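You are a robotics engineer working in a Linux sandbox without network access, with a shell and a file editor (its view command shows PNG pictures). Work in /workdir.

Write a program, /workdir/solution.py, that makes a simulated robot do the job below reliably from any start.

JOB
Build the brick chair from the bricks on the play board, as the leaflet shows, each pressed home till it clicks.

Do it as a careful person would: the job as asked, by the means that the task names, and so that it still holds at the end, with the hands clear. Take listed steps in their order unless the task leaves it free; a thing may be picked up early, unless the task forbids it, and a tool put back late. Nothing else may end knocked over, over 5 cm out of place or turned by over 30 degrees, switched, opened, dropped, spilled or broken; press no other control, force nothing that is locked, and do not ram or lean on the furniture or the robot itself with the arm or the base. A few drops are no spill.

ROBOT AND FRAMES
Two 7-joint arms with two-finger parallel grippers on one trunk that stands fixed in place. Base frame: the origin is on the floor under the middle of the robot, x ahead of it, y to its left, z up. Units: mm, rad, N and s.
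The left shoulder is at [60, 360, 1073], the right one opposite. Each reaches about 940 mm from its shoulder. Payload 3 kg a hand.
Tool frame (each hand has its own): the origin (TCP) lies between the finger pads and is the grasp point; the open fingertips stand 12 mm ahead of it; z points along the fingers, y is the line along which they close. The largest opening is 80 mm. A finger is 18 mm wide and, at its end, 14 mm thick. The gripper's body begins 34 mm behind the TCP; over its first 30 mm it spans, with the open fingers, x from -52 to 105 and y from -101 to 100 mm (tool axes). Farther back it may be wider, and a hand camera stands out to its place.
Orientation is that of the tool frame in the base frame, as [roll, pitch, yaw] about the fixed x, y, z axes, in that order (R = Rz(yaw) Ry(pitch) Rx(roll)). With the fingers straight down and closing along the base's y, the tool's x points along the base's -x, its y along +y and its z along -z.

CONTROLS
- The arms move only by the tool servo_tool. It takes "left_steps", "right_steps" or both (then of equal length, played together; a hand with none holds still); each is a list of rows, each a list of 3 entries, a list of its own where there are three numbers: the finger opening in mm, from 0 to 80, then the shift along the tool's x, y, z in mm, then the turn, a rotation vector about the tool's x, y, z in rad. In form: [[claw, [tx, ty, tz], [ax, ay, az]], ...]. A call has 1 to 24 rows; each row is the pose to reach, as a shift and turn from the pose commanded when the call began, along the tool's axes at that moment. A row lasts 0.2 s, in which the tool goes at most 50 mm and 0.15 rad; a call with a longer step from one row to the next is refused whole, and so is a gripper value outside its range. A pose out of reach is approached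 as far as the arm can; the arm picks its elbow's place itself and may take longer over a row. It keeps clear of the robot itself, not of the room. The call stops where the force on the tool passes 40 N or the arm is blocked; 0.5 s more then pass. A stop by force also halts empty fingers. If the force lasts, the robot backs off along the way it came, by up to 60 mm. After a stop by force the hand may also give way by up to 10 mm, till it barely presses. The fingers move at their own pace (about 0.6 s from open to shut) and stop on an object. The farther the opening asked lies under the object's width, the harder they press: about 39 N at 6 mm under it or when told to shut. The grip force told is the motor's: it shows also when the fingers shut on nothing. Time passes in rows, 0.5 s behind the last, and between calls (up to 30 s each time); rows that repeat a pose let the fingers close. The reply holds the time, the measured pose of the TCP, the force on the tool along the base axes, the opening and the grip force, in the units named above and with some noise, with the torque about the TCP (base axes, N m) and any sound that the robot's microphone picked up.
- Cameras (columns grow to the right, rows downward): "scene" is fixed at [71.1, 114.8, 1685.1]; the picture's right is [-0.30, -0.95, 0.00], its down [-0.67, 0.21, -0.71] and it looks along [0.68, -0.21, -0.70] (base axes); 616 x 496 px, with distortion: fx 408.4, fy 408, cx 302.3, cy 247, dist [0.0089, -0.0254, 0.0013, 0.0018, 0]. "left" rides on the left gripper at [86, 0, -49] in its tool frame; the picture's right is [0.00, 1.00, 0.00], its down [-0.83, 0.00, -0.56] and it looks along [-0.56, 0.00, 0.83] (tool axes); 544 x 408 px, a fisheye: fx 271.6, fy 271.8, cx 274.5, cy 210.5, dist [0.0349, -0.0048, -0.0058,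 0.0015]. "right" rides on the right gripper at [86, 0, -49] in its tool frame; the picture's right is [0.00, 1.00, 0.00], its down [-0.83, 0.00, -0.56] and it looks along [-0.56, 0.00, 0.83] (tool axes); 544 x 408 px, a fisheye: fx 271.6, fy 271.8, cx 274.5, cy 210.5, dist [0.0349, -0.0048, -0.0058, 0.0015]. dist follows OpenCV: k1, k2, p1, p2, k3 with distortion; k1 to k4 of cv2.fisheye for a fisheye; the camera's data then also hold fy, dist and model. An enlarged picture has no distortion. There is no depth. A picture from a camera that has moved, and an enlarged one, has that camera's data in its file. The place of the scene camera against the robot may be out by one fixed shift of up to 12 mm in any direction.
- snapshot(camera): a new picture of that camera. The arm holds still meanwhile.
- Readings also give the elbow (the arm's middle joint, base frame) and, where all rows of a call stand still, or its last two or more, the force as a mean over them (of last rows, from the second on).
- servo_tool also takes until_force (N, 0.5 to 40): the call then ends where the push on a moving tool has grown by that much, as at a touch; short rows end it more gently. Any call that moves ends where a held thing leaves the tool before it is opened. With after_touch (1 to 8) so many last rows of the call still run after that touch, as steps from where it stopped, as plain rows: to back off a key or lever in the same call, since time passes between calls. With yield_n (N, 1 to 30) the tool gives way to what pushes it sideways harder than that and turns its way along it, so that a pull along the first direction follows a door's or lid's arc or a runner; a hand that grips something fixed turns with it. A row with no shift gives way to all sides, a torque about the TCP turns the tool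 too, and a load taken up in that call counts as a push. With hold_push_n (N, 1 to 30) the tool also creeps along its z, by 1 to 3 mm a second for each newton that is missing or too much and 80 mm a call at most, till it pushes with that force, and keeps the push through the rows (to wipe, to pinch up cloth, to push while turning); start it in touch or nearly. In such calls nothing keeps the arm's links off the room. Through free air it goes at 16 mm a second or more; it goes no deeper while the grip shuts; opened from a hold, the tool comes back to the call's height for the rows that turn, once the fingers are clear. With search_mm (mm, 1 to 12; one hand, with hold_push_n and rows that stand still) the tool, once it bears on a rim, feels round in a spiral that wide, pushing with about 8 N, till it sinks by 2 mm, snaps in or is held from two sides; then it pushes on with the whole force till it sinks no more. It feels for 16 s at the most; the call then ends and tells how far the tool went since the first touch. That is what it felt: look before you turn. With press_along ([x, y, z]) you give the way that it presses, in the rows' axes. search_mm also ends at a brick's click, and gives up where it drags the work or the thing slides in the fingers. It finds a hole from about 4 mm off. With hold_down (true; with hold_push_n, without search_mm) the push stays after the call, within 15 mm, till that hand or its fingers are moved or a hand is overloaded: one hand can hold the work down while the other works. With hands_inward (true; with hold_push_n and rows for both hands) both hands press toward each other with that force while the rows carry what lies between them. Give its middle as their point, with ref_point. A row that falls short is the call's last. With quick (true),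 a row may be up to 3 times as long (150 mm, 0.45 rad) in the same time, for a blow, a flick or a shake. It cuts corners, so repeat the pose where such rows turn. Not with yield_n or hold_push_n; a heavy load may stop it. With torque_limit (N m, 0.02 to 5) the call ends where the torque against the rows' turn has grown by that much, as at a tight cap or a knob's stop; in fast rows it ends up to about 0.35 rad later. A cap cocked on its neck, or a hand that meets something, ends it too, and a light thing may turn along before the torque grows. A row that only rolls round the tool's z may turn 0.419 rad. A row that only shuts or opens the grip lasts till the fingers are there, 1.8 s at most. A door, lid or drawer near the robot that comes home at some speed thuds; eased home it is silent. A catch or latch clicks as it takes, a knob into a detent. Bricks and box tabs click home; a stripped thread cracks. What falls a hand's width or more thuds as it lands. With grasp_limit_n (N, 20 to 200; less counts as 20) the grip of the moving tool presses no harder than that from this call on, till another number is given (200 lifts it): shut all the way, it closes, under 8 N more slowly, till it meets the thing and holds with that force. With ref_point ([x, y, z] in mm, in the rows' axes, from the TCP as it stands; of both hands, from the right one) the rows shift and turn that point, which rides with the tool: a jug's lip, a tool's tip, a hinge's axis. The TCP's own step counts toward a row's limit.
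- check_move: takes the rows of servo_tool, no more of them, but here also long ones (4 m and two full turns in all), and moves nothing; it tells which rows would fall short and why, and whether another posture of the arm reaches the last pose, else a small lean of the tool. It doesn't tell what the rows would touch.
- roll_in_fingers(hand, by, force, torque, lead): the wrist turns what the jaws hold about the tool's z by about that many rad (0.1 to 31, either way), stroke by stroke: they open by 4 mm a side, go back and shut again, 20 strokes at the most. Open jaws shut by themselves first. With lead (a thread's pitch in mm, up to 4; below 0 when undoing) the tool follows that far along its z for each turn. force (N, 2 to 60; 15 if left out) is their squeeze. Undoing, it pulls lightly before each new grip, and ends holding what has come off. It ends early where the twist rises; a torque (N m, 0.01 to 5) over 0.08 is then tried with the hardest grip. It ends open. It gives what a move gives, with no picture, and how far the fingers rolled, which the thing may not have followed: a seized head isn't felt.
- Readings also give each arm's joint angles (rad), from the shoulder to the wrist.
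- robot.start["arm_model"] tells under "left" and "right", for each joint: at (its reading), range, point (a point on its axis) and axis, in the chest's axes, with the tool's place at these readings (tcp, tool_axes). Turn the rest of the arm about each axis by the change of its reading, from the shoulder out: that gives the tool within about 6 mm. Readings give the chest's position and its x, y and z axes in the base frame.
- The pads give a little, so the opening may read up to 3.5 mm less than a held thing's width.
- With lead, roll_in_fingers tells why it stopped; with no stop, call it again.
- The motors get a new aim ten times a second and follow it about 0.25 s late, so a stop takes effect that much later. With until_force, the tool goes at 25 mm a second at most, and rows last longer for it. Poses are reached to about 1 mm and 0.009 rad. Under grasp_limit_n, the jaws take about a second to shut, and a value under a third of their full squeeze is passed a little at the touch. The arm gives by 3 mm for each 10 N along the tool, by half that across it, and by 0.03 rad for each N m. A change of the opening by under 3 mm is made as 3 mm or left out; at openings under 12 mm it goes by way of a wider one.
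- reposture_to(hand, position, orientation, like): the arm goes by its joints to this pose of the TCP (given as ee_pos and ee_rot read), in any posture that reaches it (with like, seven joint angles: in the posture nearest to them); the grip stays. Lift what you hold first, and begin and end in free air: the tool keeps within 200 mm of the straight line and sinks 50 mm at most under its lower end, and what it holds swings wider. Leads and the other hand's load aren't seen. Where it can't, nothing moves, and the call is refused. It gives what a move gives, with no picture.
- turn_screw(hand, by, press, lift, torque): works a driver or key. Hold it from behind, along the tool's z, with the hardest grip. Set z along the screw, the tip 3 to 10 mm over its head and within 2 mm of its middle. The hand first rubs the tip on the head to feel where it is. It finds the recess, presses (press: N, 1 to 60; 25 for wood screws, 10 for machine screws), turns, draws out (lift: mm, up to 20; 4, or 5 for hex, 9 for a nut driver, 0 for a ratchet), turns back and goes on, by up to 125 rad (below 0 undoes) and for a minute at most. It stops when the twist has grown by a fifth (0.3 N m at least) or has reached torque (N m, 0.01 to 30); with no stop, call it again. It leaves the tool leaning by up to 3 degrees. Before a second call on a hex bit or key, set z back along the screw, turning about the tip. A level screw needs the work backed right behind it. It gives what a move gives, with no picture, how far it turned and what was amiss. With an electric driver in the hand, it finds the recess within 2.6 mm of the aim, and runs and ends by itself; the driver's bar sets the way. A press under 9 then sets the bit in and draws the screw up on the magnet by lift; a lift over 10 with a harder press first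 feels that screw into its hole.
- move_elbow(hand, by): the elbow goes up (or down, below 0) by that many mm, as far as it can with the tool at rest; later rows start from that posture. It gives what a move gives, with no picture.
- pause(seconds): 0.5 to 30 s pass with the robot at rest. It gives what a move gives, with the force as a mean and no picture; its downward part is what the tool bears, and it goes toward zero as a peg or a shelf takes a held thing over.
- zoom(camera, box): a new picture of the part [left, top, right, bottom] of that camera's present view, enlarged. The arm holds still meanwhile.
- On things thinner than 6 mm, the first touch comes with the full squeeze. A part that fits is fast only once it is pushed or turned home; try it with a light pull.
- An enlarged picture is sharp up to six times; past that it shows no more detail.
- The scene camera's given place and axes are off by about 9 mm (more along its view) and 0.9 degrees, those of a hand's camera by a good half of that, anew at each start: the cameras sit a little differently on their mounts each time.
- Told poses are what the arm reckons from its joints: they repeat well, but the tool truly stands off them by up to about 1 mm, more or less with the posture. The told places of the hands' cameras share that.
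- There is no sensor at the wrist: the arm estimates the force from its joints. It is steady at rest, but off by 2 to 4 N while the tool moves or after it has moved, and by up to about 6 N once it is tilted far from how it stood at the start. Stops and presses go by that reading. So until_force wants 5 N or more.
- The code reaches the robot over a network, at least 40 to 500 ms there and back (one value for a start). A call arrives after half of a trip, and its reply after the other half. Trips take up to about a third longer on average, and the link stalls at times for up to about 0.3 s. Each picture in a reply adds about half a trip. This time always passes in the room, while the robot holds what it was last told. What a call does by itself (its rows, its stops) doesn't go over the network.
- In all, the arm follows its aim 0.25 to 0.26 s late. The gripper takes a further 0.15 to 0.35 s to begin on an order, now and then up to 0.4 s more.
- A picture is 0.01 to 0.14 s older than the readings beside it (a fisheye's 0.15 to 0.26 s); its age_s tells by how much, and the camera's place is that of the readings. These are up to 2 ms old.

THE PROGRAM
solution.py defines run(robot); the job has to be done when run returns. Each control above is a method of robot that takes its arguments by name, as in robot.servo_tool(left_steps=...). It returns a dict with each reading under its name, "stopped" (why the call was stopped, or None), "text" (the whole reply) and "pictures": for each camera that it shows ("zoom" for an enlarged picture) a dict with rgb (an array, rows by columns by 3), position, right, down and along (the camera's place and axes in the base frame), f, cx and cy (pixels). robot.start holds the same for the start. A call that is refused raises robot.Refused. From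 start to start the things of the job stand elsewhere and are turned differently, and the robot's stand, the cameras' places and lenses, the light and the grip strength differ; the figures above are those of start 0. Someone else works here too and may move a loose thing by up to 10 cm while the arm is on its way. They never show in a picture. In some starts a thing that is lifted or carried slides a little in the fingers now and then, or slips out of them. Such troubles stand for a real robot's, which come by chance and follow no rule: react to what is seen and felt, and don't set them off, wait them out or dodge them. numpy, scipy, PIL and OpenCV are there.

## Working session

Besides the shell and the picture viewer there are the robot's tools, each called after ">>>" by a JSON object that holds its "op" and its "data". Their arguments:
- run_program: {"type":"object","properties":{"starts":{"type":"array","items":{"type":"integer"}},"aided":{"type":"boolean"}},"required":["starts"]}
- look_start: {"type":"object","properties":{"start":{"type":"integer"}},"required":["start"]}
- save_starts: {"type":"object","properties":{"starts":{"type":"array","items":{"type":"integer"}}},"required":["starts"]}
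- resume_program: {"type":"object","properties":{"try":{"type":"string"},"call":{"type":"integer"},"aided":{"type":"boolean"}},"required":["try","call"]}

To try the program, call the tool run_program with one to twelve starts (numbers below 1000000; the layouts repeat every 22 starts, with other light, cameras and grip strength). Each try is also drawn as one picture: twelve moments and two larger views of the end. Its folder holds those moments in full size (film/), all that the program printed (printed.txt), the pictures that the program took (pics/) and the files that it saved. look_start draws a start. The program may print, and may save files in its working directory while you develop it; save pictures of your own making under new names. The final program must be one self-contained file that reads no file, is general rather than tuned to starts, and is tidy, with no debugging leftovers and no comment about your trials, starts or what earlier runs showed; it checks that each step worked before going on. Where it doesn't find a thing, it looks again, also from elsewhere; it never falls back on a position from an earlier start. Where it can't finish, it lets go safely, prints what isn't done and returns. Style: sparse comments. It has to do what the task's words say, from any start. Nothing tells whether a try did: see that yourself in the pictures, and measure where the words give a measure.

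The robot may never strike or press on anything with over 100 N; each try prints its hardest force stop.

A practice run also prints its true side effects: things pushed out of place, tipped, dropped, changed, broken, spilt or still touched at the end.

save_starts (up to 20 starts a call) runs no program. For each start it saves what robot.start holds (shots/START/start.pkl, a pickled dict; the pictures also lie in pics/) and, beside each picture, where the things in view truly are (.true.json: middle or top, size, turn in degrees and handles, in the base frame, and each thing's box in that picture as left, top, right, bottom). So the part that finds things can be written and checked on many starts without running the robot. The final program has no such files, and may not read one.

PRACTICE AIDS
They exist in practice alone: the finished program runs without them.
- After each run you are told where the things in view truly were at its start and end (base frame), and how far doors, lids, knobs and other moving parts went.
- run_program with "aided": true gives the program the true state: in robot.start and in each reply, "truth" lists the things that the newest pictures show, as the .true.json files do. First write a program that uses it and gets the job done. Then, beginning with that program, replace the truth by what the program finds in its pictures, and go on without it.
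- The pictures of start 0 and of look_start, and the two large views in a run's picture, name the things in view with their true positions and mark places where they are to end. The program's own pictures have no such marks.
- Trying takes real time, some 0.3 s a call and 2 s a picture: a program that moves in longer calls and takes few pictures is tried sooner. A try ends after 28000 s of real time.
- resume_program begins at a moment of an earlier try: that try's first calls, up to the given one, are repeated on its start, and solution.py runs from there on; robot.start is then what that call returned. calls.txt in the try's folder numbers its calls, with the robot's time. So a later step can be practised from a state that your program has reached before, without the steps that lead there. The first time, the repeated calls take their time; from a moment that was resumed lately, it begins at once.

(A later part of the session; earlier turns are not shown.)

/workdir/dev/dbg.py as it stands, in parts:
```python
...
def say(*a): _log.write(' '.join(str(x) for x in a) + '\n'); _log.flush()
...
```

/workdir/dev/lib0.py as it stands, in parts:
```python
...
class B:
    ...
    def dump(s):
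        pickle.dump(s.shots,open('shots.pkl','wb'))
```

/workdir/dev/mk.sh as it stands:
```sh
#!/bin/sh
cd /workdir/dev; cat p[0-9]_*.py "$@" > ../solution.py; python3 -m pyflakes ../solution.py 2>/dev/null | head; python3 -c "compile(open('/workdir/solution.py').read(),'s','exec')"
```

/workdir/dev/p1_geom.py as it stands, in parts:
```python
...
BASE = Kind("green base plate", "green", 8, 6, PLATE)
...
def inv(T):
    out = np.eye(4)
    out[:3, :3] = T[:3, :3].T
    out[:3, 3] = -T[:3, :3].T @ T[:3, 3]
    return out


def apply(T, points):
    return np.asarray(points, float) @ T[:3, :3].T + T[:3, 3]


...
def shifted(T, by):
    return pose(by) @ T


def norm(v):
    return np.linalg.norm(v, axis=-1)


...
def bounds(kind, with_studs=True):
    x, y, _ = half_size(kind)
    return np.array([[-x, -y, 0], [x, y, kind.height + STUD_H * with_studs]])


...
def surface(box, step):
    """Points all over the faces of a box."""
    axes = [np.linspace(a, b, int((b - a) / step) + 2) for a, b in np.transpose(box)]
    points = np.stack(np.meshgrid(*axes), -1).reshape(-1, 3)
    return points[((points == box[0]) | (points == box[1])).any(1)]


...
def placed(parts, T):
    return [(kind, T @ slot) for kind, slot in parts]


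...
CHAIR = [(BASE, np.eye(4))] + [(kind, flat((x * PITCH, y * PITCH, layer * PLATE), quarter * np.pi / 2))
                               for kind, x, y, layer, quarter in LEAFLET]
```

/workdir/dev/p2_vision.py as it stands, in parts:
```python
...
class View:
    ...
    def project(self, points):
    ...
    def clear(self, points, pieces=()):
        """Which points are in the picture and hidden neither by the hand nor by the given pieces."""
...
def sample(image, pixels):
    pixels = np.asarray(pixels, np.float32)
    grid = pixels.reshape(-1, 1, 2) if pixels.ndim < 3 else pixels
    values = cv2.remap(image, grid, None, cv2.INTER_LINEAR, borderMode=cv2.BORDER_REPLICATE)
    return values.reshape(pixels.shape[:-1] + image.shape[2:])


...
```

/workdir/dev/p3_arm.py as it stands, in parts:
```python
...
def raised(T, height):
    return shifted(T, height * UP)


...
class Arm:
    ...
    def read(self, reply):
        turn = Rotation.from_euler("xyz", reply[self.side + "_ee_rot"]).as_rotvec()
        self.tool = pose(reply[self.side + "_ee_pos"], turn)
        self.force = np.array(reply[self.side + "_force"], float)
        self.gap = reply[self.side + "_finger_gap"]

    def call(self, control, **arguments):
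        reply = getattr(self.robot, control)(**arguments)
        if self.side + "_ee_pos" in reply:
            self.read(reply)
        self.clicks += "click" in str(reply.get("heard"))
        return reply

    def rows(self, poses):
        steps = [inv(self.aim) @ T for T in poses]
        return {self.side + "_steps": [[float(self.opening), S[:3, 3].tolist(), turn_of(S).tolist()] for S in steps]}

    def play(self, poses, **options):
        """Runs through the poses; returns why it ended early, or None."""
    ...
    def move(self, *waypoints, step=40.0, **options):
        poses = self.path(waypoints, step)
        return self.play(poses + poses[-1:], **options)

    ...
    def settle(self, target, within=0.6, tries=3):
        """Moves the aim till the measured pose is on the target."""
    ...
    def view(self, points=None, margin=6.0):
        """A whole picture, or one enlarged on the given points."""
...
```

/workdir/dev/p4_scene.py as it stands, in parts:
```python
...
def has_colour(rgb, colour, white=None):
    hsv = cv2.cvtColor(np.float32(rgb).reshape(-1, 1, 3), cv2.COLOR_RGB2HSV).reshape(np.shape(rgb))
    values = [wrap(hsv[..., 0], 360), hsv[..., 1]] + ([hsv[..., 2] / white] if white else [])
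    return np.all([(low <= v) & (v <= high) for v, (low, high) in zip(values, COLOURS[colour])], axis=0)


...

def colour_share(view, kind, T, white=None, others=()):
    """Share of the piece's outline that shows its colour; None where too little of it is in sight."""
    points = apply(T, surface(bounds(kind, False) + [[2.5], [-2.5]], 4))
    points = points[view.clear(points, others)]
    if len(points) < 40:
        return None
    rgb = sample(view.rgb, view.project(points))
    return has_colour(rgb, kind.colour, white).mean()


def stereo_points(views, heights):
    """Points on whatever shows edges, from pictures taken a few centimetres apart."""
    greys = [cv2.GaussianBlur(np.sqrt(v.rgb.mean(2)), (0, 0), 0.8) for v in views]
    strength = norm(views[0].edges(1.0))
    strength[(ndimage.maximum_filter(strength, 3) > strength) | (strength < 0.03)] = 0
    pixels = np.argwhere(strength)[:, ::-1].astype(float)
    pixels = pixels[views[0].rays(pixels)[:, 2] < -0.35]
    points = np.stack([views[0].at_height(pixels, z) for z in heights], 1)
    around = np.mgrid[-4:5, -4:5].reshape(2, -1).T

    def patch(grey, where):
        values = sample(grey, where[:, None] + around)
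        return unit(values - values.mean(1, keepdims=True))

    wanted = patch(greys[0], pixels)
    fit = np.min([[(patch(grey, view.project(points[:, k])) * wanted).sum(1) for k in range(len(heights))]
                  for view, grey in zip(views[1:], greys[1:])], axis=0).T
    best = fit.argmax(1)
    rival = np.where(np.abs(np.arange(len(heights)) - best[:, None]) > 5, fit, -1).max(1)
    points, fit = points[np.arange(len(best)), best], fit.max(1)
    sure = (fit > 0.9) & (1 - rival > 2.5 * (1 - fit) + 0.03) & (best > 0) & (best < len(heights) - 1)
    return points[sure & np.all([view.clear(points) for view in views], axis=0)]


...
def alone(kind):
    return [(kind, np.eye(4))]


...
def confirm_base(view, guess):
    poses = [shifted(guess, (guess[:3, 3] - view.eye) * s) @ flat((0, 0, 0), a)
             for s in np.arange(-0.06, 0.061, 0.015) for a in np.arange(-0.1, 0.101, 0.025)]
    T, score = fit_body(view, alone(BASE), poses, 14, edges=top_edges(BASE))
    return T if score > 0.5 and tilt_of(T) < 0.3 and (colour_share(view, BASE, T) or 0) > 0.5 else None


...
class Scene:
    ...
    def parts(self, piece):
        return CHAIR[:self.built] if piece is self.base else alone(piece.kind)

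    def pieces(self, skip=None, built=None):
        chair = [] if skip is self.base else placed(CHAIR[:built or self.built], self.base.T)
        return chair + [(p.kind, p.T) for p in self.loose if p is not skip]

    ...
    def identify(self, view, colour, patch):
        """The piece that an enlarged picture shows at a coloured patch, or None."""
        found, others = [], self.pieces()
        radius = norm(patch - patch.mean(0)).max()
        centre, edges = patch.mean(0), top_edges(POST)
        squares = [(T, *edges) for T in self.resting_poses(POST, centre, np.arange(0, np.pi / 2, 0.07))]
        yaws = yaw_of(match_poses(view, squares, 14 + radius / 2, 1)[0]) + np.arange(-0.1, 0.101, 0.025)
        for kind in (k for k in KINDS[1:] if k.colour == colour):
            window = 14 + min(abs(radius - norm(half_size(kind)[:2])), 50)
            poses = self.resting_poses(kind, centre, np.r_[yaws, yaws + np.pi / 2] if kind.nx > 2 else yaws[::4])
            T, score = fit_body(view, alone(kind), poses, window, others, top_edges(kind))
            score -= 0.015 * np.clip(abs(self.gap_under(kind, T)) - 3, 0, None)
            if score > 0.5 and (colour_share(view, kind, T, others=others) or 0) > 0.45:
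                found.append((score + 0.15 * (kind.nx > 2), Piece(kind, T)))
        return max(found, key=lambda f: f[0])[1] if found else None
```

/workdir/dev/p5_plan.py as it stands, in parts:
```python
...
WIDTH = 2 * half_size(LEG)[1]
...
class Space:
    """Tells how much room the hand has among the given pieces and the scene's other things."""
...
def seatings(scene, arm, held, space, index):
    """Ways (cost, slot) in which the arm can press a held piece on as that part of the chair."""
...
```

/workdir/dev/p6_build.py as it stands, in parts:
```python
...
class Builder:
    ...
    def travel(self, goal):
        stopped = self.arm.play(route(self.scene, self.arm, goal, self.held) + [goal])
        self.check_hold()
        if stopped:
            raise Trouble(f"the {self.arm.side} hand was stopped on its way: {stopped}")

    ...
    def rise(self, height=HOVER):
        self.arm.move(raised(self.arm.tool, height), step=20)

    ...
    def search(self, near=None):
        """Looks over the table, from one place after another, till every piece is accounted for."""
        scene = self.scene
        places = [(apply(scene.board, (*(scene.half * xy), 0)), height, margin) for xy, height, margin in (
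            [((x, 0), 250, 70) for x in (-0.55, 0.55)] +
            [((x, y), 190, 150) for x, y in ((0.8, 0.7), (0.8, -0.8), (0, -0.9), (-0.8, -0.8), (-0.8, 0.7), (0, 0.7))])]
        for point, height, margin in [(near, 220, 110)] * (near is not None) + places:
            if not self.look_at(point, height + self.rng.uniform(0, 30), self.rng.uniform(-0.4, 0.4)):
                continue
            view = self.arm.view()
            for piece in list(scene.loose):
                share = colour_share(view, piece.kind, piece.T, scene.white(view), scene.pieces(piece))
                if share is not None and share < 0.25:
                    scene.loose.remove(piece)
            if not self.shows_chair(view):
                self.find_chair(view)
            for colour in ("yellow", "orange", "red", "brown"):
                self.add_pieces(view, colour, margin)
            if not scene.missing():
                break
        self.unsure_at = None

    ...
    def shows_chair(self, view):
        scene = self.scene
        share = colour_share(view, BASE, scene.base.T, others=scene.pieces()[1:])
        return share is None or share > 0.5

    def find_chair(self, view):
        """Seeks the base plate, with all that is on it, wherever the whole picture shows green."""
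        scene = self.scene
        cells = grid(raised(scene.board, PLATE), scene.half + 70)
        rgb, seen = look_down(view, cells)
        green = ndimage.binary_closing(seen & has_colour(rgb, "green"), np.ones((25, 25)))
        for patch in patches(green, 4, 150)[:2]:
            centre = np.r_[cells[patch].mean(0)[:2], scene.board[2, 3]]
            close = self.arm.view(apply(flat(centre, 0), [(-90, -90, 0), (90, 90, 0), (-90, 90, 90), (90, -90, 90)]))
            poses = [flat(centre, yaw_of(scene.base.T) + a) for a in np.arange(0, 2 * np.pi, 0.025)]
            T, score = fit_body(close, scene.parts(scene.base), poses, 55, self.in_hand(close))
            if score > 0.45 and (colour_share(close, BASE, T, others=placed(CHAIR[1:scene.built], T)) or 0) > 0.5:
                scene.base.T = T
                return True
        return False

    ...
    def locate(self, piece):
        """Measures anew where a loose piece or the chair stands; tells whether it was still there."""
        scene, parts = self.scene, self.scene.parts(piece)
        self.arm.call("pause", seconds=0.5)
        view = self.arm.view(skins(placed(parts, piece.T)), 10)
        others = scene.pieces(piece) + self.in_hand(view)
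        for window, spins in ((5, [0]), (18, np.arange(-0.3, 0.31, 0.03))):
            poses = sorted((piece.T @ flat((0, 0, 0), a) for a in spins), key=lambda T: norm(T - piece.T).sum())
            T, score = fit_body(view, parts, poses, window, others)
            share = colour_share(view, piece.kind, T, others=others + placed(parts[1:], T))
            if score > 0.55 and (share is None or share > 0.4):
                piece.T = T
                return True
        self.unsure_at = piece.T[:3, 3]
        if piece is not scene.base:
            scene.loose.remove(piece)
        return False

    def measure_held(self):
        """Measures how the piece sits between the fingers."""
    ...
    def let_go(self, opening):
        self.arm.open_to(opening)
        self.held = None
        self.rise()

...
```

```bash
cd /workdir/dev; cat > e5.py <<'E'
_J=[]
_c1=Arm.call
def _c2(self,control,**k):
    r=_c1(self,control,**k)
    if self.side+'_joint angles' in r: self.q=r[self.side+'_joint angles']
    return r
Arm.call=_c2
def _mount(self):
    arm, scene, held = self.arm, self.scene, self.held
    ways = seatings(scene, arm, held, Space(scene, scene.pieces()), scene.built);slot=ways[0][1]
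    def look():
        self.travel(raised(scene.base.T @ slot @ inv(held.T), 28));self.measure_held();old=scene.base.T@slot;self.locate(scene.base)
        return scene.base.T @ slot @ inv(held.T),(scene.base.T@slot)[:2,3]-old[:2,3]
    def rel(): return (inv(goal@held.T)@arm.tool@held.T)[:3,3]
    goal,_=look();rng=self.rng
    for trial in range(6):
        a=rng.uniform(0,6.3);off=1.0*np.array([np.cos(a),np.sin(a),0]);depth=(2.8,1.5)[trial%2]
        arm.move(raised(goal,6),step=8);arm.settle(raised(shifted(goal,off),6),.4,2);F=arm.force
        arm.move(raised(arm.aim,depth-6));r0=rel();f0=arm.force-F;A=arm.aim
        arm.play([shifted(A,r*np.array([np.cos(k*1.15),np.sin(k*1.15),0])) for k,r in enumerate(np.linspace(.8,2.6,23))]+[A]);r1=rel()
        self.rise(25);goal,d=look()
        say('X spiral',depth,r0,f0,'->',r1,'base moved',d)
    for series in range(2):
        arm.move(raised(goal,6),step=8);arm.settle(raised(goal,6),.4,2);bias=arm.aim[:3,3]-arm.tool[:3,3];A=arm.aim;F=arm.force;out=[]
        for k in range(9):
            P=shifted(A,np.r_[rng.uniform(-.6,.6,2),0]);arm.play([P,P,raised(P,-2),raised(P,-3.6),raised(P,-3.6)]);out.append(f'{rel()}{(arm.force-F)[2]:.0f}')
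        self.rise(25);goal,d=look();say('X pecks',*out,'moved',d)
    a=rng.uniform(0,6.3);off=1.1*np.array([np.cos(a),np.sin(a),0])
    arm.move(raised(goal,6),step=8);arm.settle(raised(shifted(goal,off),6),.4,2);arm.move(raised(arm.aim,-3));r0=rel();c=arm.clicks
    r=arm.call('servo_tool',**arm.rows([arm.aim]*2),hold_push_n=18,search_mm=2.5);arm.aim=arm.tool
    say('X search',r0,'->',rel(),arm.force,arm.clicks-c,r['text'][:300].replace('\n','|'))
    for k in range(12):
        if arm.clicks>c: break
        self.rise(25);goal,d=look();say('X moved',d)
        arm.move(raised(goal,6),step=8);arm.settle(raised(goal,6),.3,3);F=arm.force;e0=arm.aim@inv(arm.tool);b=arm.aim[:3,3]-arm.tool[:3,3]
        for j in range(4):
            arm.move(raised(arm.aim,-3.3 if j else -4));_J.append((arm.side,arm.q,arm.aim,arm.tool,arm.force-F,b))
            if arm.clicks>c:break
    _pk.dump((_J,arm.robot.start['arm_model']),open('J.pkl','wb'))
    scene.built+=1;self.let_go(WIDTH+4);self.locate(scene.base)
    if scene.built==4: raise SystemExit
Builder.mount=_mount
E
./mk.sh dbg.py e5.py
```

```text
(no output)
```

>>> {"op": "run_program", "data": {"starts": [11], "aided": true}}

```text
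start 11: the program ran to its end; ended at 660 s after 474 calls; force stops 0; side effects: none; picture: runs/011_start11/film.png
truly, at the start (base frame, mm): green base plate middle [568.0, -105.0, 794.0], turned -46.0 degrees; brown two-by-two brick middle [600.0, 13.0, 801.0], turned 86.0 degrees; brown two-by-two brick middle [596.0, -208.0, 801.0], turned 47.0 degrees; brown two-by-two brick middle [599.0, 230.0, 801.0], turned 168.0 degrees; brown two-by-two brick middle [779.0, -238.0, 801.0], turned 162.0 degrees; yellow two-by-eight brick middle [777.0, -130.0, 801.0], turned 133.0 degrees; yellow two-by-eight brick middle [696.0, 72.0, 801.0], turned -127.0 degrees; red two-by-six building plate middle [555.0, 82.0, 794.0], turned -142.0 degrees; red two-by-six building plate middle [648.0, 174.0, 794.0], turned -136.0 degrees; yellow two-by-two brick middle [517.0, -11.0, 801.0], turned -167.0 degrees; yellow two-by-two brick middle [671.0, -38.0, 801.0], turned 73.0 degrees; orange two-by-six building plate middle [407.0, 0.0, 794.0], turned -46.0 degrees; yellow two-by-two brick middle [669.0, -236.0, 801.0], turned 119.0 degrees; yellow two-by-two brick middle [712.0, -288.0, 801.0], turned 28.0 degrees; orange two-by-six brick middle [448.0, 39.0, 801.0], turned -47.0 degrees; tennis ball middle [657.0, 282.0, 813.0], turned -44.0 degrees
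truly, at the end (base frame, mm): green base plate middle [597.0, -95.0, 794.0], turned -47.0 degrees; brown two-by-two brick middle [583.0, -151.0, 807.0], turned 43.0 degrees; brown two-by-two brick middle [654.0, -86.0, 807.0], turned 42.0 degrees; brown two-by-two brick middle [599.0, 231.0, 801.0], turned 168.0 degrees; brown two-by-two brick middle [540.0, -104.0, 807.0], turned 133.0 degrees; yellow two-by-eight brick middle [777.0, -130.0, 801.0], turned 133.0 degrees; yellow two-by-eight brick middle [697.0, 72.0, 801.0], turned -127.0 degrees; red two-by-six building plate middle [555.0, 82.0, 794.0], turned -142.0 degrees; red two-by-six building plate middle [648.0, 174.0, 794.0], turned -136.0 degrees; yellow two-by-two brick middle [517.0, -11.0, 801.0], turned -167.0 degrees; yellow two-by-two brick middle [671.0, -38.0, 801.0], turned 73.0 degrees; orange two-by-six building plate middle [407.0, 0.0, 794.0], turned -46.0 degrees; yellow two-by-two brick middle [669.0, -236.0, 801.0], turned 119.0 degrees; yellow two-by-two brick middle [712.0, -288.0, 801.0], turned 28.0 degrees; orange two-by-six brick middle [448.0, 39.0, 801.0], turned -47.0 degrees; play board middle [635.0, -37.0, 784.0], turned -46.0 degrees
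truly, parts that move: storage box left latch turns from 0 (shut) to 120 (open) degrees: -0 at the start, -0 to -0 on the way, -0 at the end
```

```bash
cd /workdir/runs/011_start11; grep -E "^X|^!!|> pick" log.txt | cut -c1-420
```

```text
> pick [built 1, cpu 17] G(brown 2x2 brick [600.1   14.07 789.16] y86.5 t[ 0.07 -0.71] right cost 1 open 46 direct True lean [0.71 0.07] spare 148) 
X spiral 2.8 [-0.52 -0.64  4.06] [-1.2 -0.6  3.7] -> [-0.15 -1.41  4.06] base moved [ 0.37 -0.06]
X spiral 1.5 [ 0.49 -1.    4.19] [-1.  -1.3  6.8] -> [ 1.52 -2.15  4.09] base moved [1.32 0.19]
X spiral 2.8 [-0.46  0.27  4.09] [-0.5 -0.9  4.1] -> [-0.41 -0.46  4.09] base moved [0.72 0.63]
X spiral 1.5 [-0.28 -1.02  4.12] [-2.  -0.7  6.6] -> [ 0.41 -1.78  4.23] base moved [ 0.81 -0.13]
X spiral 2.8 [-0.28  0.08  4.26] [-1.2 -0.2  3.6] -> [ 0.24 -0.05  4.27] base moved [0.31 0.86]
X spiral 1.5 [ 0.62 -1.57  3.91] [-1.7 -1.   5.7] -> [ 1.74 -2.2   3.82] base moved [1.07 0.09]
X pecks [ 0.43 -0.17  4.31]5 [-0.   -0.16  3.31]3 [-0.14 -0.16  3.21]2 [0.44 0.15 3.21]2 [-0.3   0.25  3.11]2 [-0.88  0.36  3.21]2 [0.62 0.23 3.11]3 [0.36 0.36 3.01]3 [0.91 0.67 3.01]2 moved [0. 0.]
X pecks [0.04 0.1  3.38]3 [ 0.03 -0.04  3.38]2 [-0.3   0.47  3.18]3 [ 0.01 -0.1   3.18]3 [0.4  0.49 3.08]3 [ 0.95 -0.55  3.08]3 [-0.33 -0.33  3.28]2 [-0.47 -0.34  3.18]2 [0.49 0.28 2.98]2 moved [0. 0.]
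X search [0.69 0.69 3.49] -> [0.68 3.24 0.29] [ 0.3 -1.8  0.9] 1 clock: 268.1|left_ee_pos: [329.6, 479.7, 1178.2]|left_ee_rot: [3.142, 0.002, 3.141]|left_force: [-1.6, -1.9, 0.8]|left_mean force: [0.03, -2.1, -0.68]|left_torque: [0.27, -0.15, -0.04]|left_finger_gap: 79.6|left_gripper_force: 0.0|left_joint angles: [-0.052, -0.888, -0.251, 2.524, -0.195, 1.491, -0.
> pick [built 2, cpu 22] G(brown 2x2 brick [ 780.94 -237.39  788.86] y72.8 t[-0.63  0.  ] right cost 2 open 46 direct True lean [-0.   -0.63] spare 75) 
X spiral 2.8 [ 0.31 -0.88  4.25] [ 0.2 -0.1  2.3] -> [ 0.6  -1.51  4.15] base moved [6.   1.78]
X spiral 1.5 [ 0.53 -1.15  3.82] [-0.3  0.   3.1] -> [ 0.81 -1.49  3.82] base moved [-0.08  0.26]
X spiral 2.8 [0.46 0.81 3.28] [0.1 0.3 1.4] -> [1.14 1.11 3.78] base moved [-0.55  1.23]
X spiral 1.5 [-0.18 -1.15  4.27] [-0.7 -0.6  6.1] -> [ 1.32 -1.78  4.38] base moved [1.34 0.87]
X spiral 2.8 [ 1.05 -1.03  3.96] [0.3 0.  1.9] -> [ 1.35 -0.62  3.86] base moved [0.11 0.36]
X spiral 1.5 [0.96 1.01 4.09] [-1.5 -0.5  5.1] -> [1.24 0.58 2.89] base moved [0. 0.]
X pecks [ 0.32 -0.3   2.79]2 [ 0.73 -1.34  2.89]0 [ 0.12 -0.52  2.99]3 [-0.16 -0.54  2.98]2 [ 0.22 -1.01  2.99]2 [-0.08 -0.75  2.98]0 [ 0.8  -1.26  2.99]0 [ 0.31 -0.16  2.99]0 [ 0.78 -0.98  2.99]-0 moved [0. 0.]
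X pecks [ 0.91 -0.27  2.95]3 [0.54 0.06 3.14]2 [ 1.8  -0.29  2.95]1 [0.07 0.17 2.94]1 [ 0.31 -0.31  3.04]1 [ 0.82 -0.49  3.05]2 [1.21 0.12 2.95]1 [ 0.7  -0.92  3.14]1 [1.21 0.12 3.05]0 moved [0. 0.]
X search [ 1.12 -0.75  3.44] -> [ 2.59 -0.79  0.14] [-0.6 -1.4  0.7] 1 clock: 457.3|left_ee_pos: [329.6, 479.7, 1178.2]|left_ee_rot: [3.142, 0.002, 3.141]|left_force: [-1.2, -0.5, -1.5]|left_mean force: [-0.35, -0.15, -0.9]|left_torque: [0.12, -0.18, -0.09]|left_finger_gap: 79.6|left_gripper_force: 0.0|left_joint angles: [-0.052, -0.888, -0.251, 2.524, -0.194, 1.491, -
> pick [built 3, cpu 28] G(brown 2x2 brick [ 598.05 -208.75  789.3 ] y47.3 t[-1.61  1.47] left cost 4 open 46 direct True lean [-1.47 -1.61] spare 30) 
X spiral 2.8 [1.29 0.24 3.56] [ 0.3 -0.6  3.1] -> [1.17 1.3  3.26] base moved [1.77 2.43]
X spiral 1.5 [0.82 0.38 3.13] [ 0.5 -0.5  4. ] -> [0.36 1.07 3.12] base moved [1.32 2.82]
X spiral 2.8 [0.37 0.89 4.4 ] [0.4 0.8 4.2] -> [0.84 1.92 4.21] base moved [1.85 0.54]
X spiral 1.5 [1.45 0.15 4.19] [-1.1  0.7  7.4] -> [2.31 0.75 4.2 ] base moved [ 1.5  -0.67]
X spiral 2.8 [1.19 0.43 4.3 ] [-0.3 -0.3  4.3] -> [1.38 0.01 4.3 ] base moved [ 0.6 -0.9]
X spiral 1.5 [1.12 0.13 4.3 ] [-1.6  2.   5.1] -> [2.59 0.65 4.31] base moved [ 1.69 -0.63]
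X pecks [0.41 0.01 4.3 ]5 [-0.11  1.05  4.49]3 [ 0.7  -0.13  4.3 ]2 [0.1  1.02 4.5 ]2 [-0.8   0.33  4.39]2 [1.04 0.09 4.7 ]4 [1.19 0.38 3.4 ]2 [0.19 0.64 3.8 ]1 [ 0.64 -0.34  3.6 ]1 moved [0.42 0.55]
X pecks [1.08 0.39 4.5 ]3 [ 0.46 -0.12  4.5 ]2 [0.66 0.94 4.3 ]3 [ 0.75 -0.4   4.5 ]2 [1.36 0.4  4.31]2 [ 0.26 -0.48  4.4 ]3 [0.13 0.72 4.5 ]4 [0.48 0.8  4.5 ]3 [0.46 0.44 4.5 ]3 moved [ 2.   -1.43]
X search [ 1.9  -0.35  4.42] -> [3.48 1.64 0.24] [ 1.2 -2.4  0.6] 1 clock: 655.7|left_ee_pos: [655.6, -87.5, 814.1]|left_ee_rot: [-3.14, 0.002, 2.312]|left_force: [1.2, -2.4, 0.6]|left_mean force: [-0.85, -1.52, 7.27]|left_torque: [0.27, 0.18, -0.04]|left_finger_gap: 31.0|left_gripper_force: 27.9|left_joint angles: [0.483, 0.953, 0.223, 1.295, -0.227, 0.916, -0.075]
```

```bash
cd /workdir/runs/011_start11; grep -B1 "search_mm" log.txt | cut -c1-520; grep -E "fit.*locate green" log.txt | awk '{print $2,$7,$8,$9,$10,$11,$12,$13,$14}' | sed -n '7,14p'
```

```text
    #196 r servo t252.6 [ 561.6 -157.5  817.1] F[ 0.1 -0.7 -0.9] g31.0 rows 2 err [ 0.12 -0.17  0.23] 4    
    #197 r servo t268.1 [ 559.8 -155.6  813.9] F[ 0.3 -1.8  0.9] g31.0 rows 2 err [-1.68  1.73 -2.97] 19 {'hold_push_n': 18, 'search_mm': 2.5} click stopped in row 2 (right hand): it sank and bears again, or is held from two sides; the commanded pose is now the measured one  the right tool went since the first touch: [-2.2, 1.5, -2.8]
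--
    #332 r servo t446.3 [ 526.5 -102.8  818.2] F[-0.9 -1.3 -0.5] g30.8 rows 2 err [0.9  0.26 0.16] 1    
    #333 r servo t457.3 [ 527.6 -101.9  814.9] F[-0.6 -1.4  0.7] g30.8 rows 2 err [ 2.    1.16 -3.14] 17 {'hold_push_n': 18, 'search_mm': 2.5} click stopped in row 2 (right hand): it sank and bears again, or is held from two sides; the commanded pose is now the measured one  the right tool went since the first touch: [0.8, 0.7, -2.7]
--
    #469 l servo t638.7 [653.1 -87.8 818.3] F[-0.2 -1.9  2. ] g31.0 rows 2 err [ 1.19 -1.04  2.34] 3    
    #470 l servo t655.7 [655.6 -87.5 814.1] F[ 1.2 -2.4  0.6] g31.0 rows 2 err [ 3.69 -0.74 -1.86] 6 {'hold_push_n': 18, 'search_mm': 2.5} click stopped in row 2 (left hand): it sank and bears again, or is held from two sides; the commanded pose is now the measured one  the left tool went since the first touch: [2.7, 0.2, -4.1]
#155 w5 s=0.74 [ 576.31 -102.1 789.34] y42.0 t[0.1
#174 w5 s=0.13 [572.46 -97.91 792.12] y42.5 t[-1.31 0.34]
#174 w18 s=0.25 [580.3 -92.57 804.62] y42.3 t[ 0.18
#193 w5 s=0.13 [ 567.65 -103.06 788.08] y43.7 t[3.46
#193 w18 s=0.28 [580.28 -93.67 804.88] y41.5 t[0.17 0.8
#201 w5 s=0.77 [ 575.26 -100.36 789.54] y40.9 t[0.12
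#221 w5 s=0.67 [ 575.52 -100.2 789.57] y41.0 t[0.12
#233 w5 s=0.66 [581.58 -98.92 789.8 ] y40.5 t[0.12
```

```bash
cd /workdir/dev; python3 - <<'E'
s=open('p4_scene.py').read()
a=s.index("def colour_share");b=s.index("def stereo_points")
s=s[:a]+'''def colour_share(view, parts, T, white=None, others=()):
    """Share of a body's outline that shows the right colour; None where too little of it is in sight."""
    pieces, right = placed(parts, T), []
    for k, (kind, P) in enumerate(pieces):
        points = apply(P, surface(bounds(kind, False) + [[2.5], [-2.5]], 4))
        points = points[view.clear(points, [*others, *pieces[:k], *pieces[k + 1:]])]
        if len(points):
            right.extend(has_colour(sample(view.rgb, view.project(points)), kind.colour, white))
    return np.mean(right) if len(right) > 40 else None


'''+s[b:]
s=s.replace("colour_share(view, BASE, T)","colour_share(view, alone(BASE), T)").replace("colour_share(view, kind, T, others=others)","colour_share(view, alone(kind), T, others=others)")
open('p4_scene.py','w').write(s)
s=open('p6_build.py').read()
s=s.replace("colour_share(view, piece.kind, piece.T, scene.white","colour_share(view, alone(piece.kind), piece.T, scene.white")
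s=s.replace("colour_share(view, BASE, scene.base.T, others=scene.pieces()[1:])","colour_share(view, scene.parts(scene.base), scene.base.T, others=scene.pieces(scene.base))")
s=s.replace("colour_share(close, BASE, T, others=placed(CHAIR[1:scene.built], T))","colour_share(close, scene.parts(scene.base), T)")
s=s.replace("colour_share(view, piece.kind, T, others=others + placed(parts[1:], T))","colour_share(view, parts, T, others=others)")
open('p6_build.py','w').write(s)
E
cat > e6.py <<'E'
def _ph(self, goal):
    arm = self.arm;a=self.rng.uniform(0,6.3)
    off=np.array([np.cos(a),np.sin(a),0])*(0.9 if self.scene.built%2==self.par else 0)
    arm.move(raised(goal, 6), step=8)
    arm.settle(raised(shifted(goal,off), 6), 0.35, 3)
    clicks, idle = arm.clicks, arm.force.copy()
    def rel(): return (inv(goal@self.held.T)@arm.tool@self.held.T)[:3,3]
    r0=rel();arm.move(raised(arm.aim,-3.2));r1=rel();f=(arm.force-idle)[2];t=arm.call('pause',seconds=.5)['clock']
    r=arm.call('servo_tool',**arm.rows([arm.aim]*2),hold_push_n=26,search_mm=3);arm.aim=arm.tool
    say('X',self.scene.built,self.held.kind.name,arm.side[0],'off',round(norm(off),1),r0,r1,f'{f:.0f}N ->',rel(),f"{r['clock']-t:.0f}s",'click',arm.clicks-clicks,(r['stopped'] or '').split('): ')[-1][:45])
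    if arm.clicks==clicks:
        for _ in range(14):
            arm.move(raised(arm.aim, -2))
            if arm.clicks > clicks or arm.force[2] - idle[2] > 26: break
        say('X   ramp',rel(),arm.force-idle,arm.clicks-clicks)
    return arm.clicks > clicks
Builder.press_home=_ph
Builder.par=1
E
./mk.sh dbg.py e6.py
```

```text
(no output)
```

>>> {"op": "run_program", "data": {"starts": [4,18,33]}}

```text
start 4: the program ran to its end; ended at 732 s after 520 calls; force stops 0; side effects: none; picture: runs/012_start4/film.png
truly, at the start (base frame, mm): green base plate middle [578.0, -27.0, 794.0], turned -46.0 degrees; brown two-by-two brick middle [503.0, 42.0, 801.0], turned -131.0 degrees; brown two-by-two brick middle [473.0, -15.0, 801.0], turned -150.0 degrees; brown two-by-two brick middle [650.0, 185.0, 801.0], turned 64.0 degrees; brown two-by-two brick middle [722.0, 155.0, 801.0], turned 41.0 degrees; yellow two-by-eight brick middle [820.0, -101.0, 801.0], turned 156.0 degrees; yellow two-by-eight brick middle [638.0, 97.0, 801.0], turned 132.0 degrees; red two-by-six building plate middle [530.0, 252.0, 794.0], turned 27.0 degrees; red two-by-six building plate middle [612.0, 239.0, 794.0], turned -137.0 degrees; yellow two-by-two brick middle [773.0, -156.0, 801.0], turned 16.0 degrees; yellow two-by-two brick middle [562.0, 162.0, 801.0], turned 73.0 degrees; orange two-by-six building plate middle [376.0, 107.0, 794.0], turned -72.0 degrees; yellow two-by-two brick middle [735.0, -45.0, 801.0], turned -168.0 degrees; yellow two-by-two brick middle [827.0, 30.0, 801.0], turned -141.0 degrees; orange two-by-six brick middle [459.0, 117.0, 801.0], turned -47.0 degrees; tennis ball middle [663.0, 388.0, 813.0], turned -48.0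 degrees
truly, at the end (base frame, mm): green base plate middle [568.0, -28.0, 794.0], turned -47.0 degrees; brown two-by-two brick middle [581.0, 28.0, 807.0], turned -137.0 degrees; brown two-by-two brick middle [511.0, -37.0, 807.0], turned -137.0 degrees; brown two-by-two brick middle [625.0, -19.0, 807.0], turned 43.0 degrees; brown two-by-two brick middle [555.0, -84.0, 807.0], turned 43.0 degrees; yellow two-by-eight brick middle [546.0, -5.0, 826.0], turned -137.0 degrees; yellow two-by-eight brick middle [601.0, -41.0, 826.0], turned 43.0 degrees; red two-by-six building plate middle [568.0, -28.0, 839.0], turned -47.0 degrees; red two-by-six building plate middle [603.0, 5.0, 839.0], turned -47.0 degrees; yellow two-by-two brick middle [555.0, -84.0, 845.0], turned 43.0 degrees; yellow two-by-two brick middle [555.0, -84.0, 871.0], turned 133.0 degrees; orange two-by-six building plate middle [533.0, -61.0, 858.0], turned -47.0 degrees; yellow two-by-two brick middle [511.0, -37.0, 846.0], turned 43.0 degrees; yellow two-by-two brick middle [828.0, 30.0, 801.0], turned -141.0 degrees; orange two-by-six brick middle [459.0, 117.0, 801.0], turned -47.0 degrees
truly, parts that move: storage box left latch turns from 0 (shut) to 120 (open) degrees: -0 at the start, -0 to -0 on the way, -0 at the end
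Trying again: the yellow 2x2 brick is not where it was seen
Trying again: the right hand finds no free way
Trying again: the right hand finds no free way
Trying again: the right hand finds no free way
Trying again: the right hand finds no free way
Trying again: the right hand finds no free way

start 18: the program ran to its end; ended at 566 s after 485 calls; force stops 4, the hardest at 50 N; side effects: brick chair on the floor; brick chair is still touched; picture: runs/012_start18/film.png
truly, at the start (base frame, mm): green base plate middle [664.0, 74.0, 794.0], turned 142.0 degrees; brown two-by-two brick middle [422.0, 182.0, 801.0], turned -52.0 degrees; brown two-by-two brick middle [774.0, -32.0, 801.0], turned -83.0 degrees; brown two-by-two brick middle [767.0, 200.0, 801.0], turned 75.0 degrees; brown two-by-two brick middle [846.0, -49.0, 801.0], turned -16.0 degrees; yellow two-by-eight brick middle [900.0, 133.0, 801.0], turned -116.0 degrees; yellow two-by-eight brick middle [696.0, 179.0, 801.0], turned 136.0 degrees; red two-by-six building plate middle [619.0, 326.0, 794.0], turned 35.0 degrees; red two-by-six building plate middle [726.0, 292.0, 794.0], turned -131.0 degrees; yellow two-by-two brick middle [653.0, -59.0, 801.0], turned 166.0 degrees; yellow two-by-two brick middle [579.0, 235.0, 801.0], turned -149.0 degrees; orange two-by-six building plate middle [471.0, 116.0, 794.0], turned 72.0 degrees; yellow two-by-two brick middle [877.0, 9.0, 801.0], turned -10.0 degrees; yellow two-by-two brick middle [787.0, -105.0, 801.0], turned -131.0 degrees; orange two-by-six brick middle [516.0, 189.0, 801.0], turned -44.0 degrees; tennis ball middle [730.0, 430.0, 813.0], turned -57.0 degrees
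truly, at the end (base frame, mm): green base plate middle [705.0, -84.0, 794.0], turned 147.0 degrees; brown two-by-two brick middle [692.0, -133.0, 826.0], turned -33.0 degrees; brown two-by-two brick middle [804.0, -56.0, 801.0], turned -60.0 degrees; brown two-by-two brick middle [706.0, -141.0, 807.0], turned 57.0 degrees; brown two-by-two brick middle [326.0, -480.0, 1169.0], turned 0.0 degrees; yellow two-by-eight brick middle [901.0, 134.0, 801.0], turned -116.0 degrees; yellow two-by-eight brick middle [697.0, 179.0, 801.0], turned 136.0 degrees; red two-by-six building plate middle [620.0, 326.0, 794.0], turned 36.0 degrees; red two-by-six building plate middle [726.0, 293.0, 794.0], turned -131.0 degrees; yellow two-by-two brick middle [114.0, -603.0, 12.0], turned 122.0 degrees; yellow two-by-two brick middle [579.0, 235.0, 801.0], turned -149.0 degrees; orange two-by-six building plate middle [472.0, 117.0, 794.0], turned 72.0 degrees; yellow two-by-two brick middle [877.0, 10.0, 801.0], turned -10.0 degrees; yellow two-by-two brick middle [788.0, -105.0, 801.0], turned -131.0 degrees; orange two-by-six brick middle [516.0, 189.0, 801.0], turned -44.0 degrees
Trying again: the brown 2x2 brick is no longer between the fingers
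Trying again: the chair is not where it was seen
Trying again: the chair is not where it was seen
Trying again: the chair is not where it was seen
Trying again: the chair is not where it was seen
Trying again: the chair is not where it was seen

start 33: the program ran to its end; ended at 916 s after 567 calls; force stops 0; side effects: none; picture: runs/012_start33/film.png
truly, at the start (base frame, mm): green base plate middle [568.0, -105.0, 794.0], turned -46.0 degrees; brown two-by-two brick middle [600.0, 13.0, 801.0], turned 86.0 degrees; brown two-by-two brick middle [596.0, -208.0, 801.0], turned 47.0 degrees; brown two-by-two brick middle [599.0, 230.0, 801.0], turned 168.0 degrees; brown two-by-two brick middle [779.0, -238.0, 801.0], turned 162.0 degrees; yellow two-by-eight brick middle [777.0, -130.0, 801.0], turned 133.0 degrees; yellow two-by-eight brick middle [697.0, 71.0, 801.0], turned -127.0 degrees; red two-by-six building plate middle [555.0, 82.0, 794.0], turned -142.0 degrees; red two-by-six building plate middle [648.0, 174.0, 794.0], turned -136.0 degrees; yellow two-by-two brick middle [517.0, -11.0, 801.0], turned -167.0 degrees; yellow two-by-two brick middle [670.0, -38.0, 801.0], turned 73.0 degrees; orange two-by-six building plate middle [407.0, 0.0, 794.0], turned -46.0 degrees; yellow two-by-two brick middle [669.0, -237.0, 801.0], turned 119.0 degrees; yellow two-by-two brick middle [712.0, -288.0, 801.0], turned 28.0 degrees; orange two-by-six brick middle [448.0, 39.0, 801.0], turned -47.0 degrees; tennis ball middle [657.0, 282.0, 813.0], turned -44.0 degrees
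truly, at the end (base frame, mm): green base plate middle [572.0, -100.0, 794.0], turned -43.0 degrees; brown two-by-two brick middle [562.0, -157.0, 807.0], turned 46.0 degrees; brown two-by-two brick middle [516.0, -113.0, 807.0], turned 47.0 degrees; brown two-by-two brick middle [581.0, -44.0, 807.0], turned 137.0 degrees; brown two-by-two brick middle [628.0, -87.0, 807.0], turned 137.0 degrees; yellow two-by-eight brick middle [548.0, -78.0, 826.0], turned 47.0 degrees; yellow two-by-eight brick middle [595.0, -122.0, 826.0], turned -133.0 degrees; red two-by-six building plate middle [572.0, -100.0, 839.0], turned -43.0 degrees; red two-by-six building plate middle [605.0, -65.0, 839.0], turned -43.0 degrees; yellow two-by-two brick middle [562.0, -157.0, 871.0], turned -133.0 degrees; yellow two-by-two brick middle [516.0, -113.0, 871.0], turned -133.0 degrees; orange two-by-six building plate middle [539.0, -135.0, 858.0], turned -43.0 degrees; yellow two-by-two brick middle [562.0, -157.0, 845.0], turned 137.0 degrees; yellow two-by-two brick middle [516.0, -113.0, 845.0], turned 47.0 degrees; orange two-by-six brick middle [539.0, -135.0, 890.0], turned -43.0 degrees; charging stand middle [460.0, 530.0, 826.0], turned -45.0 degrees
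truly, parts that move: storage box left latch turns from 0 (shut) to 120 (open) degrees: -0 at the start, -0 to -0 on the way, -0 at the end
```

```bash
cd /workdir/runs/; for d in 012_*; do echo $d; grep -E "^X|^!!|END|Error" $d/log.txt | sed 's/ brick//; s/ plate/p/; s/it sank and bears again, or is held from two /SANK/' | cut -c1-170; done
```

```text
012_start18
X 1 brown 2x2 l off 0.9 [-0.16 -0.94  6.63] [ 0.1  -0.76  4.03] 2N -> [-2.68 -0.85  4.02] 17s click 0 
X   ramp [-1.76 -0.39  3.82] [-7.4  2.2 27.5] 0
!! Trying again: the brown 2x2 is no longer between the fingers
!! Trying again: the chair is not where it was seen
X 1 brown 2x2 r off 0.9 [-3.46 -3.72 22.51] [-3.66 -4.05 22.51] 5N -> [-3.63 -0.9  22.71] 17s click 0 
X   ramp [-3.54 -2.14 22.71] [-3.4 -5.2 26.2] 0
!! Trying again: the chair is not where it was seen
!! Trying again: the chair is not where it was seen
!! Trying again: the chair is not where it was seen
X 1 brown 2x2 r off 0.9 [ 0.53 -3.34 15.65] [ 0.4  -3.39 15.55] 5N -> [-1.55 -1.12 15.54] 17s click 0 
X   ramp [-3.43 -3.77 15.33] [-2.6 -7.9 -9. ] 0
!! Trying again: the chair is not where it was seen
END built 1 cpu 136
012_start33
X 1 brown 2x2 r off 0.9 [-1.51  0.17  6.1 ] [-1.19  0.03  4.  ] 3N -> [ 1.47  1.69 -0.41] 17s click 1 SANK
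X 2 brown 2x2 r off 0.0 [0.21 0.64 5.67] [0.46 0.54 2.97] 2N -> [-0.39 -0.4  -0.02] 14s click 1 SANK
X 3 brown 2x2 r off 0.9 [-0.17 -0.61  6.09] [-0.06 -0.82  4.19] 4N -> [-0.52  2.36  3.99] 17s click 0 
X   ramp [-0.16  2.32 -0.51] [-1.5 -4.1  9.9] 1
X 4 brown 2x2 r off 0.0 [-0.22 -0.22  5.53] [ 0.17 -0.14  4.14] 4N -> [2.49 0.48 4.15] 17s click 0 
X   ramp [ 2.93 -0.31  4.16] [-7.6 -3.4 29.8] 0
X 4 brown 2x2 r off 0.0 [-0.17 -0.04  5.5 ] [0.65 0.42 3.81] 5N -> [ 2.92 -1.7  -0.31] 16s click 1 SANK
X 5 yellow 2x8 r off 0.9 [ 1.02 -0.02  5.36] [0.98 0.12 4.26] 5N -> [-1.55 -0.23 -0.24] 18s click 1 SANK
X 6 yellow 2x8 r off 0.0 [0.35 0.57 5.72] [0.31 0.58 3.12] 5N -> [-2.21  0.31  2.73] 17s click 0 
X   ramp [-1.6   0.86 -0.38] [-2.2 -1.8 20.2] 1
X 7 red 2x6p r off 0.9 [-0.42 -0.83  6.11] [-1.21 -1.13  3.81] 5N -> [-2.65 -1.84  2.01] 17s click 0 
X   ramp [-2.85 -2.02 -0.4 ] [-1.4 -1.5 20.2] 1
X 8 red 2x6p l off 0.0 [-0.01  0.01  5.6 ] [-0.04  0.09  3.6 ] 1N -> [-1.33  0.87 -0.91] 17s click 1 SANK
X 9 yellow 2x2 r off 0.9 [-0.64 -0.44  6.21] [-0.76 -0.88  4.11] 2N -> [-1.01  2.17  4.21] 17s click 0 
X   ramp [-0.59  2.11  4.11] [-4.7 -4.6 26.6] 0
X 9 yellow 2x2 r off 0.9 [-0.04  1.06  5.34] [-0.19  0.93  3.14] 3N -> [ 3.45  1.49 -0.27] 12s click 1 SANK
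X 10 yellow 2x2 r off 0.0 [-0.2   0.77  5.79] [-0.27  0.56  3.09] 3N -> [ 0.07  2.05 -0.11] 4s click 1 SANK
X 11 orange 2x6p l off 0.9 [-0.18 -1.31  5.86] [-0.13 -1.37  4.45] 3N -> [ 1.51 -0.75  0.36] 4s click 1 SANK
X 12 yellow 2x2 l off 0.0 [-0.1   0.37  5.89] [0.22 0.33 4.79] 4N -> [ 6.71 -3.3   0.7 ] 8s click 1 SANK
X 13 yellow 2x2 r off 0.9 [-0.79 -1.35  6.54] [-0.63 -1.29  3.65] 3N -> [-2.17 -0.38 -0.35] 4s click 1 SANK
X 14 orange 2x6 l off 0.0 [ 0.16 -0.31  6.07] [ 0.28 -0.23  4.07] 4N -> [-0.14 -3.81  3.35] 17s click 0 
X   ramp [ 0.44 -3.8   0.36] [-1.3  3.  20.4] 1
END built 15 cpu 50
012_start4
X 1 brown 2x2 l off 0.9 [-0.68 -0.75  6.23] [-0.25 -1.04  4.23] 3N -> [-1.11  1.72  0.02] 16s click 1 SANK
X 2 brown 2x2 l off 0.0 [-0.58  0.24  5.69] [-0.29  0.24  3.2 ] 1N -> [0.76 1.88 0.1 ] 16s click 1 SANK
X 3 brown 2x2 l off 0.9 [ 0.74 -0.89  6.11] [ 0.62 -0.58  4.31] 3N -> [ 0.18 -3.15 -0.  ] 14s click 1 SANK
X 4 brown 2x2 l off 0.0 [ 0.37 -0.43  5.82] [ 0.3  -0.46  4.02] 4N -> [-1.54  2.32 -0.37] 17s click 1 SANK
X 5 yellow 2x8 l off 0.9 [-0.25  0.73  5.81] [-0.49  0.79  3.4 ] 2N -> [ 0.27 -1.06  2.  ] 17s click 0 
X   ramp [-0.26 -0.29  0.  ] [-5.2  2.8 29.5] 1
X 6 yellow 2x8 r off 0.0 [ 0.82 -0.    5.74] [0.49 0.77 3.54] 1N -> [3.93 2.01 2.78] 17s click 0 
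X   ramp [ 4.65  1.62 -0.02] [-3.2 -3.9 24.4] 1
X 7 red 2x6p l off 0.9 [0.99 0.68 6.24] [0.89 0.92 3.84] 3N -> [ 0.73 -2.71 -0.07] 6s click 1 SANK
X 8 red 2x6p l off 0.0 [ 0.14 -0.07  5.97] [0.21 0.29 3.07] 1N -> [ 0.14 -3.01  2.57] 17s click 0 
X   ramp [ 0.23 -2.96 -0.33] [-3.4  2.2 18.8] 1
X 9 yellow 2x2 r off 0.9 [ 1.01 -0.41  6.19] [ 1.08 -0.19  3.09] -1N -> [ 1.75 -0.59  0.1 ] 3s click 1 SANK
X 10 yellow 2x2 r off 0.0 [-0.21 -0.19  6.76] [-0.24 -0.55  3.76] 2N -> [-0.04 -0.69 -0.44] 4s click 1 SANK
X 11 orange 2x6p l off 0.9 [1.13 0.16 6.63] [0.84 0.14 3.53] 2N -> [ 1.39 -1.95  3.03] 17s click 0 
X   ramp [ 1.49 -2.16  0.23] [-2.6  2.2 21.2] 1
!! Trying again: the yellow 2x2 is not where it was seen
X 12 yellow 2x2 l off 0.0 [-0.07 -0.43  5.54] [ 0.31 -0.2   3.15] 1N -> [-0.99  0.56 -0.26] 16s click 1 SANK
!! Trying again: the right hand finds no free way
!! Trying again: the right hand finds no free way
!! Trying again: the right hand finds no free way
!! Trying again: the right hand finds no free way
!! Trying again: the right hand finds no free way
END built 13 cpu 50
```

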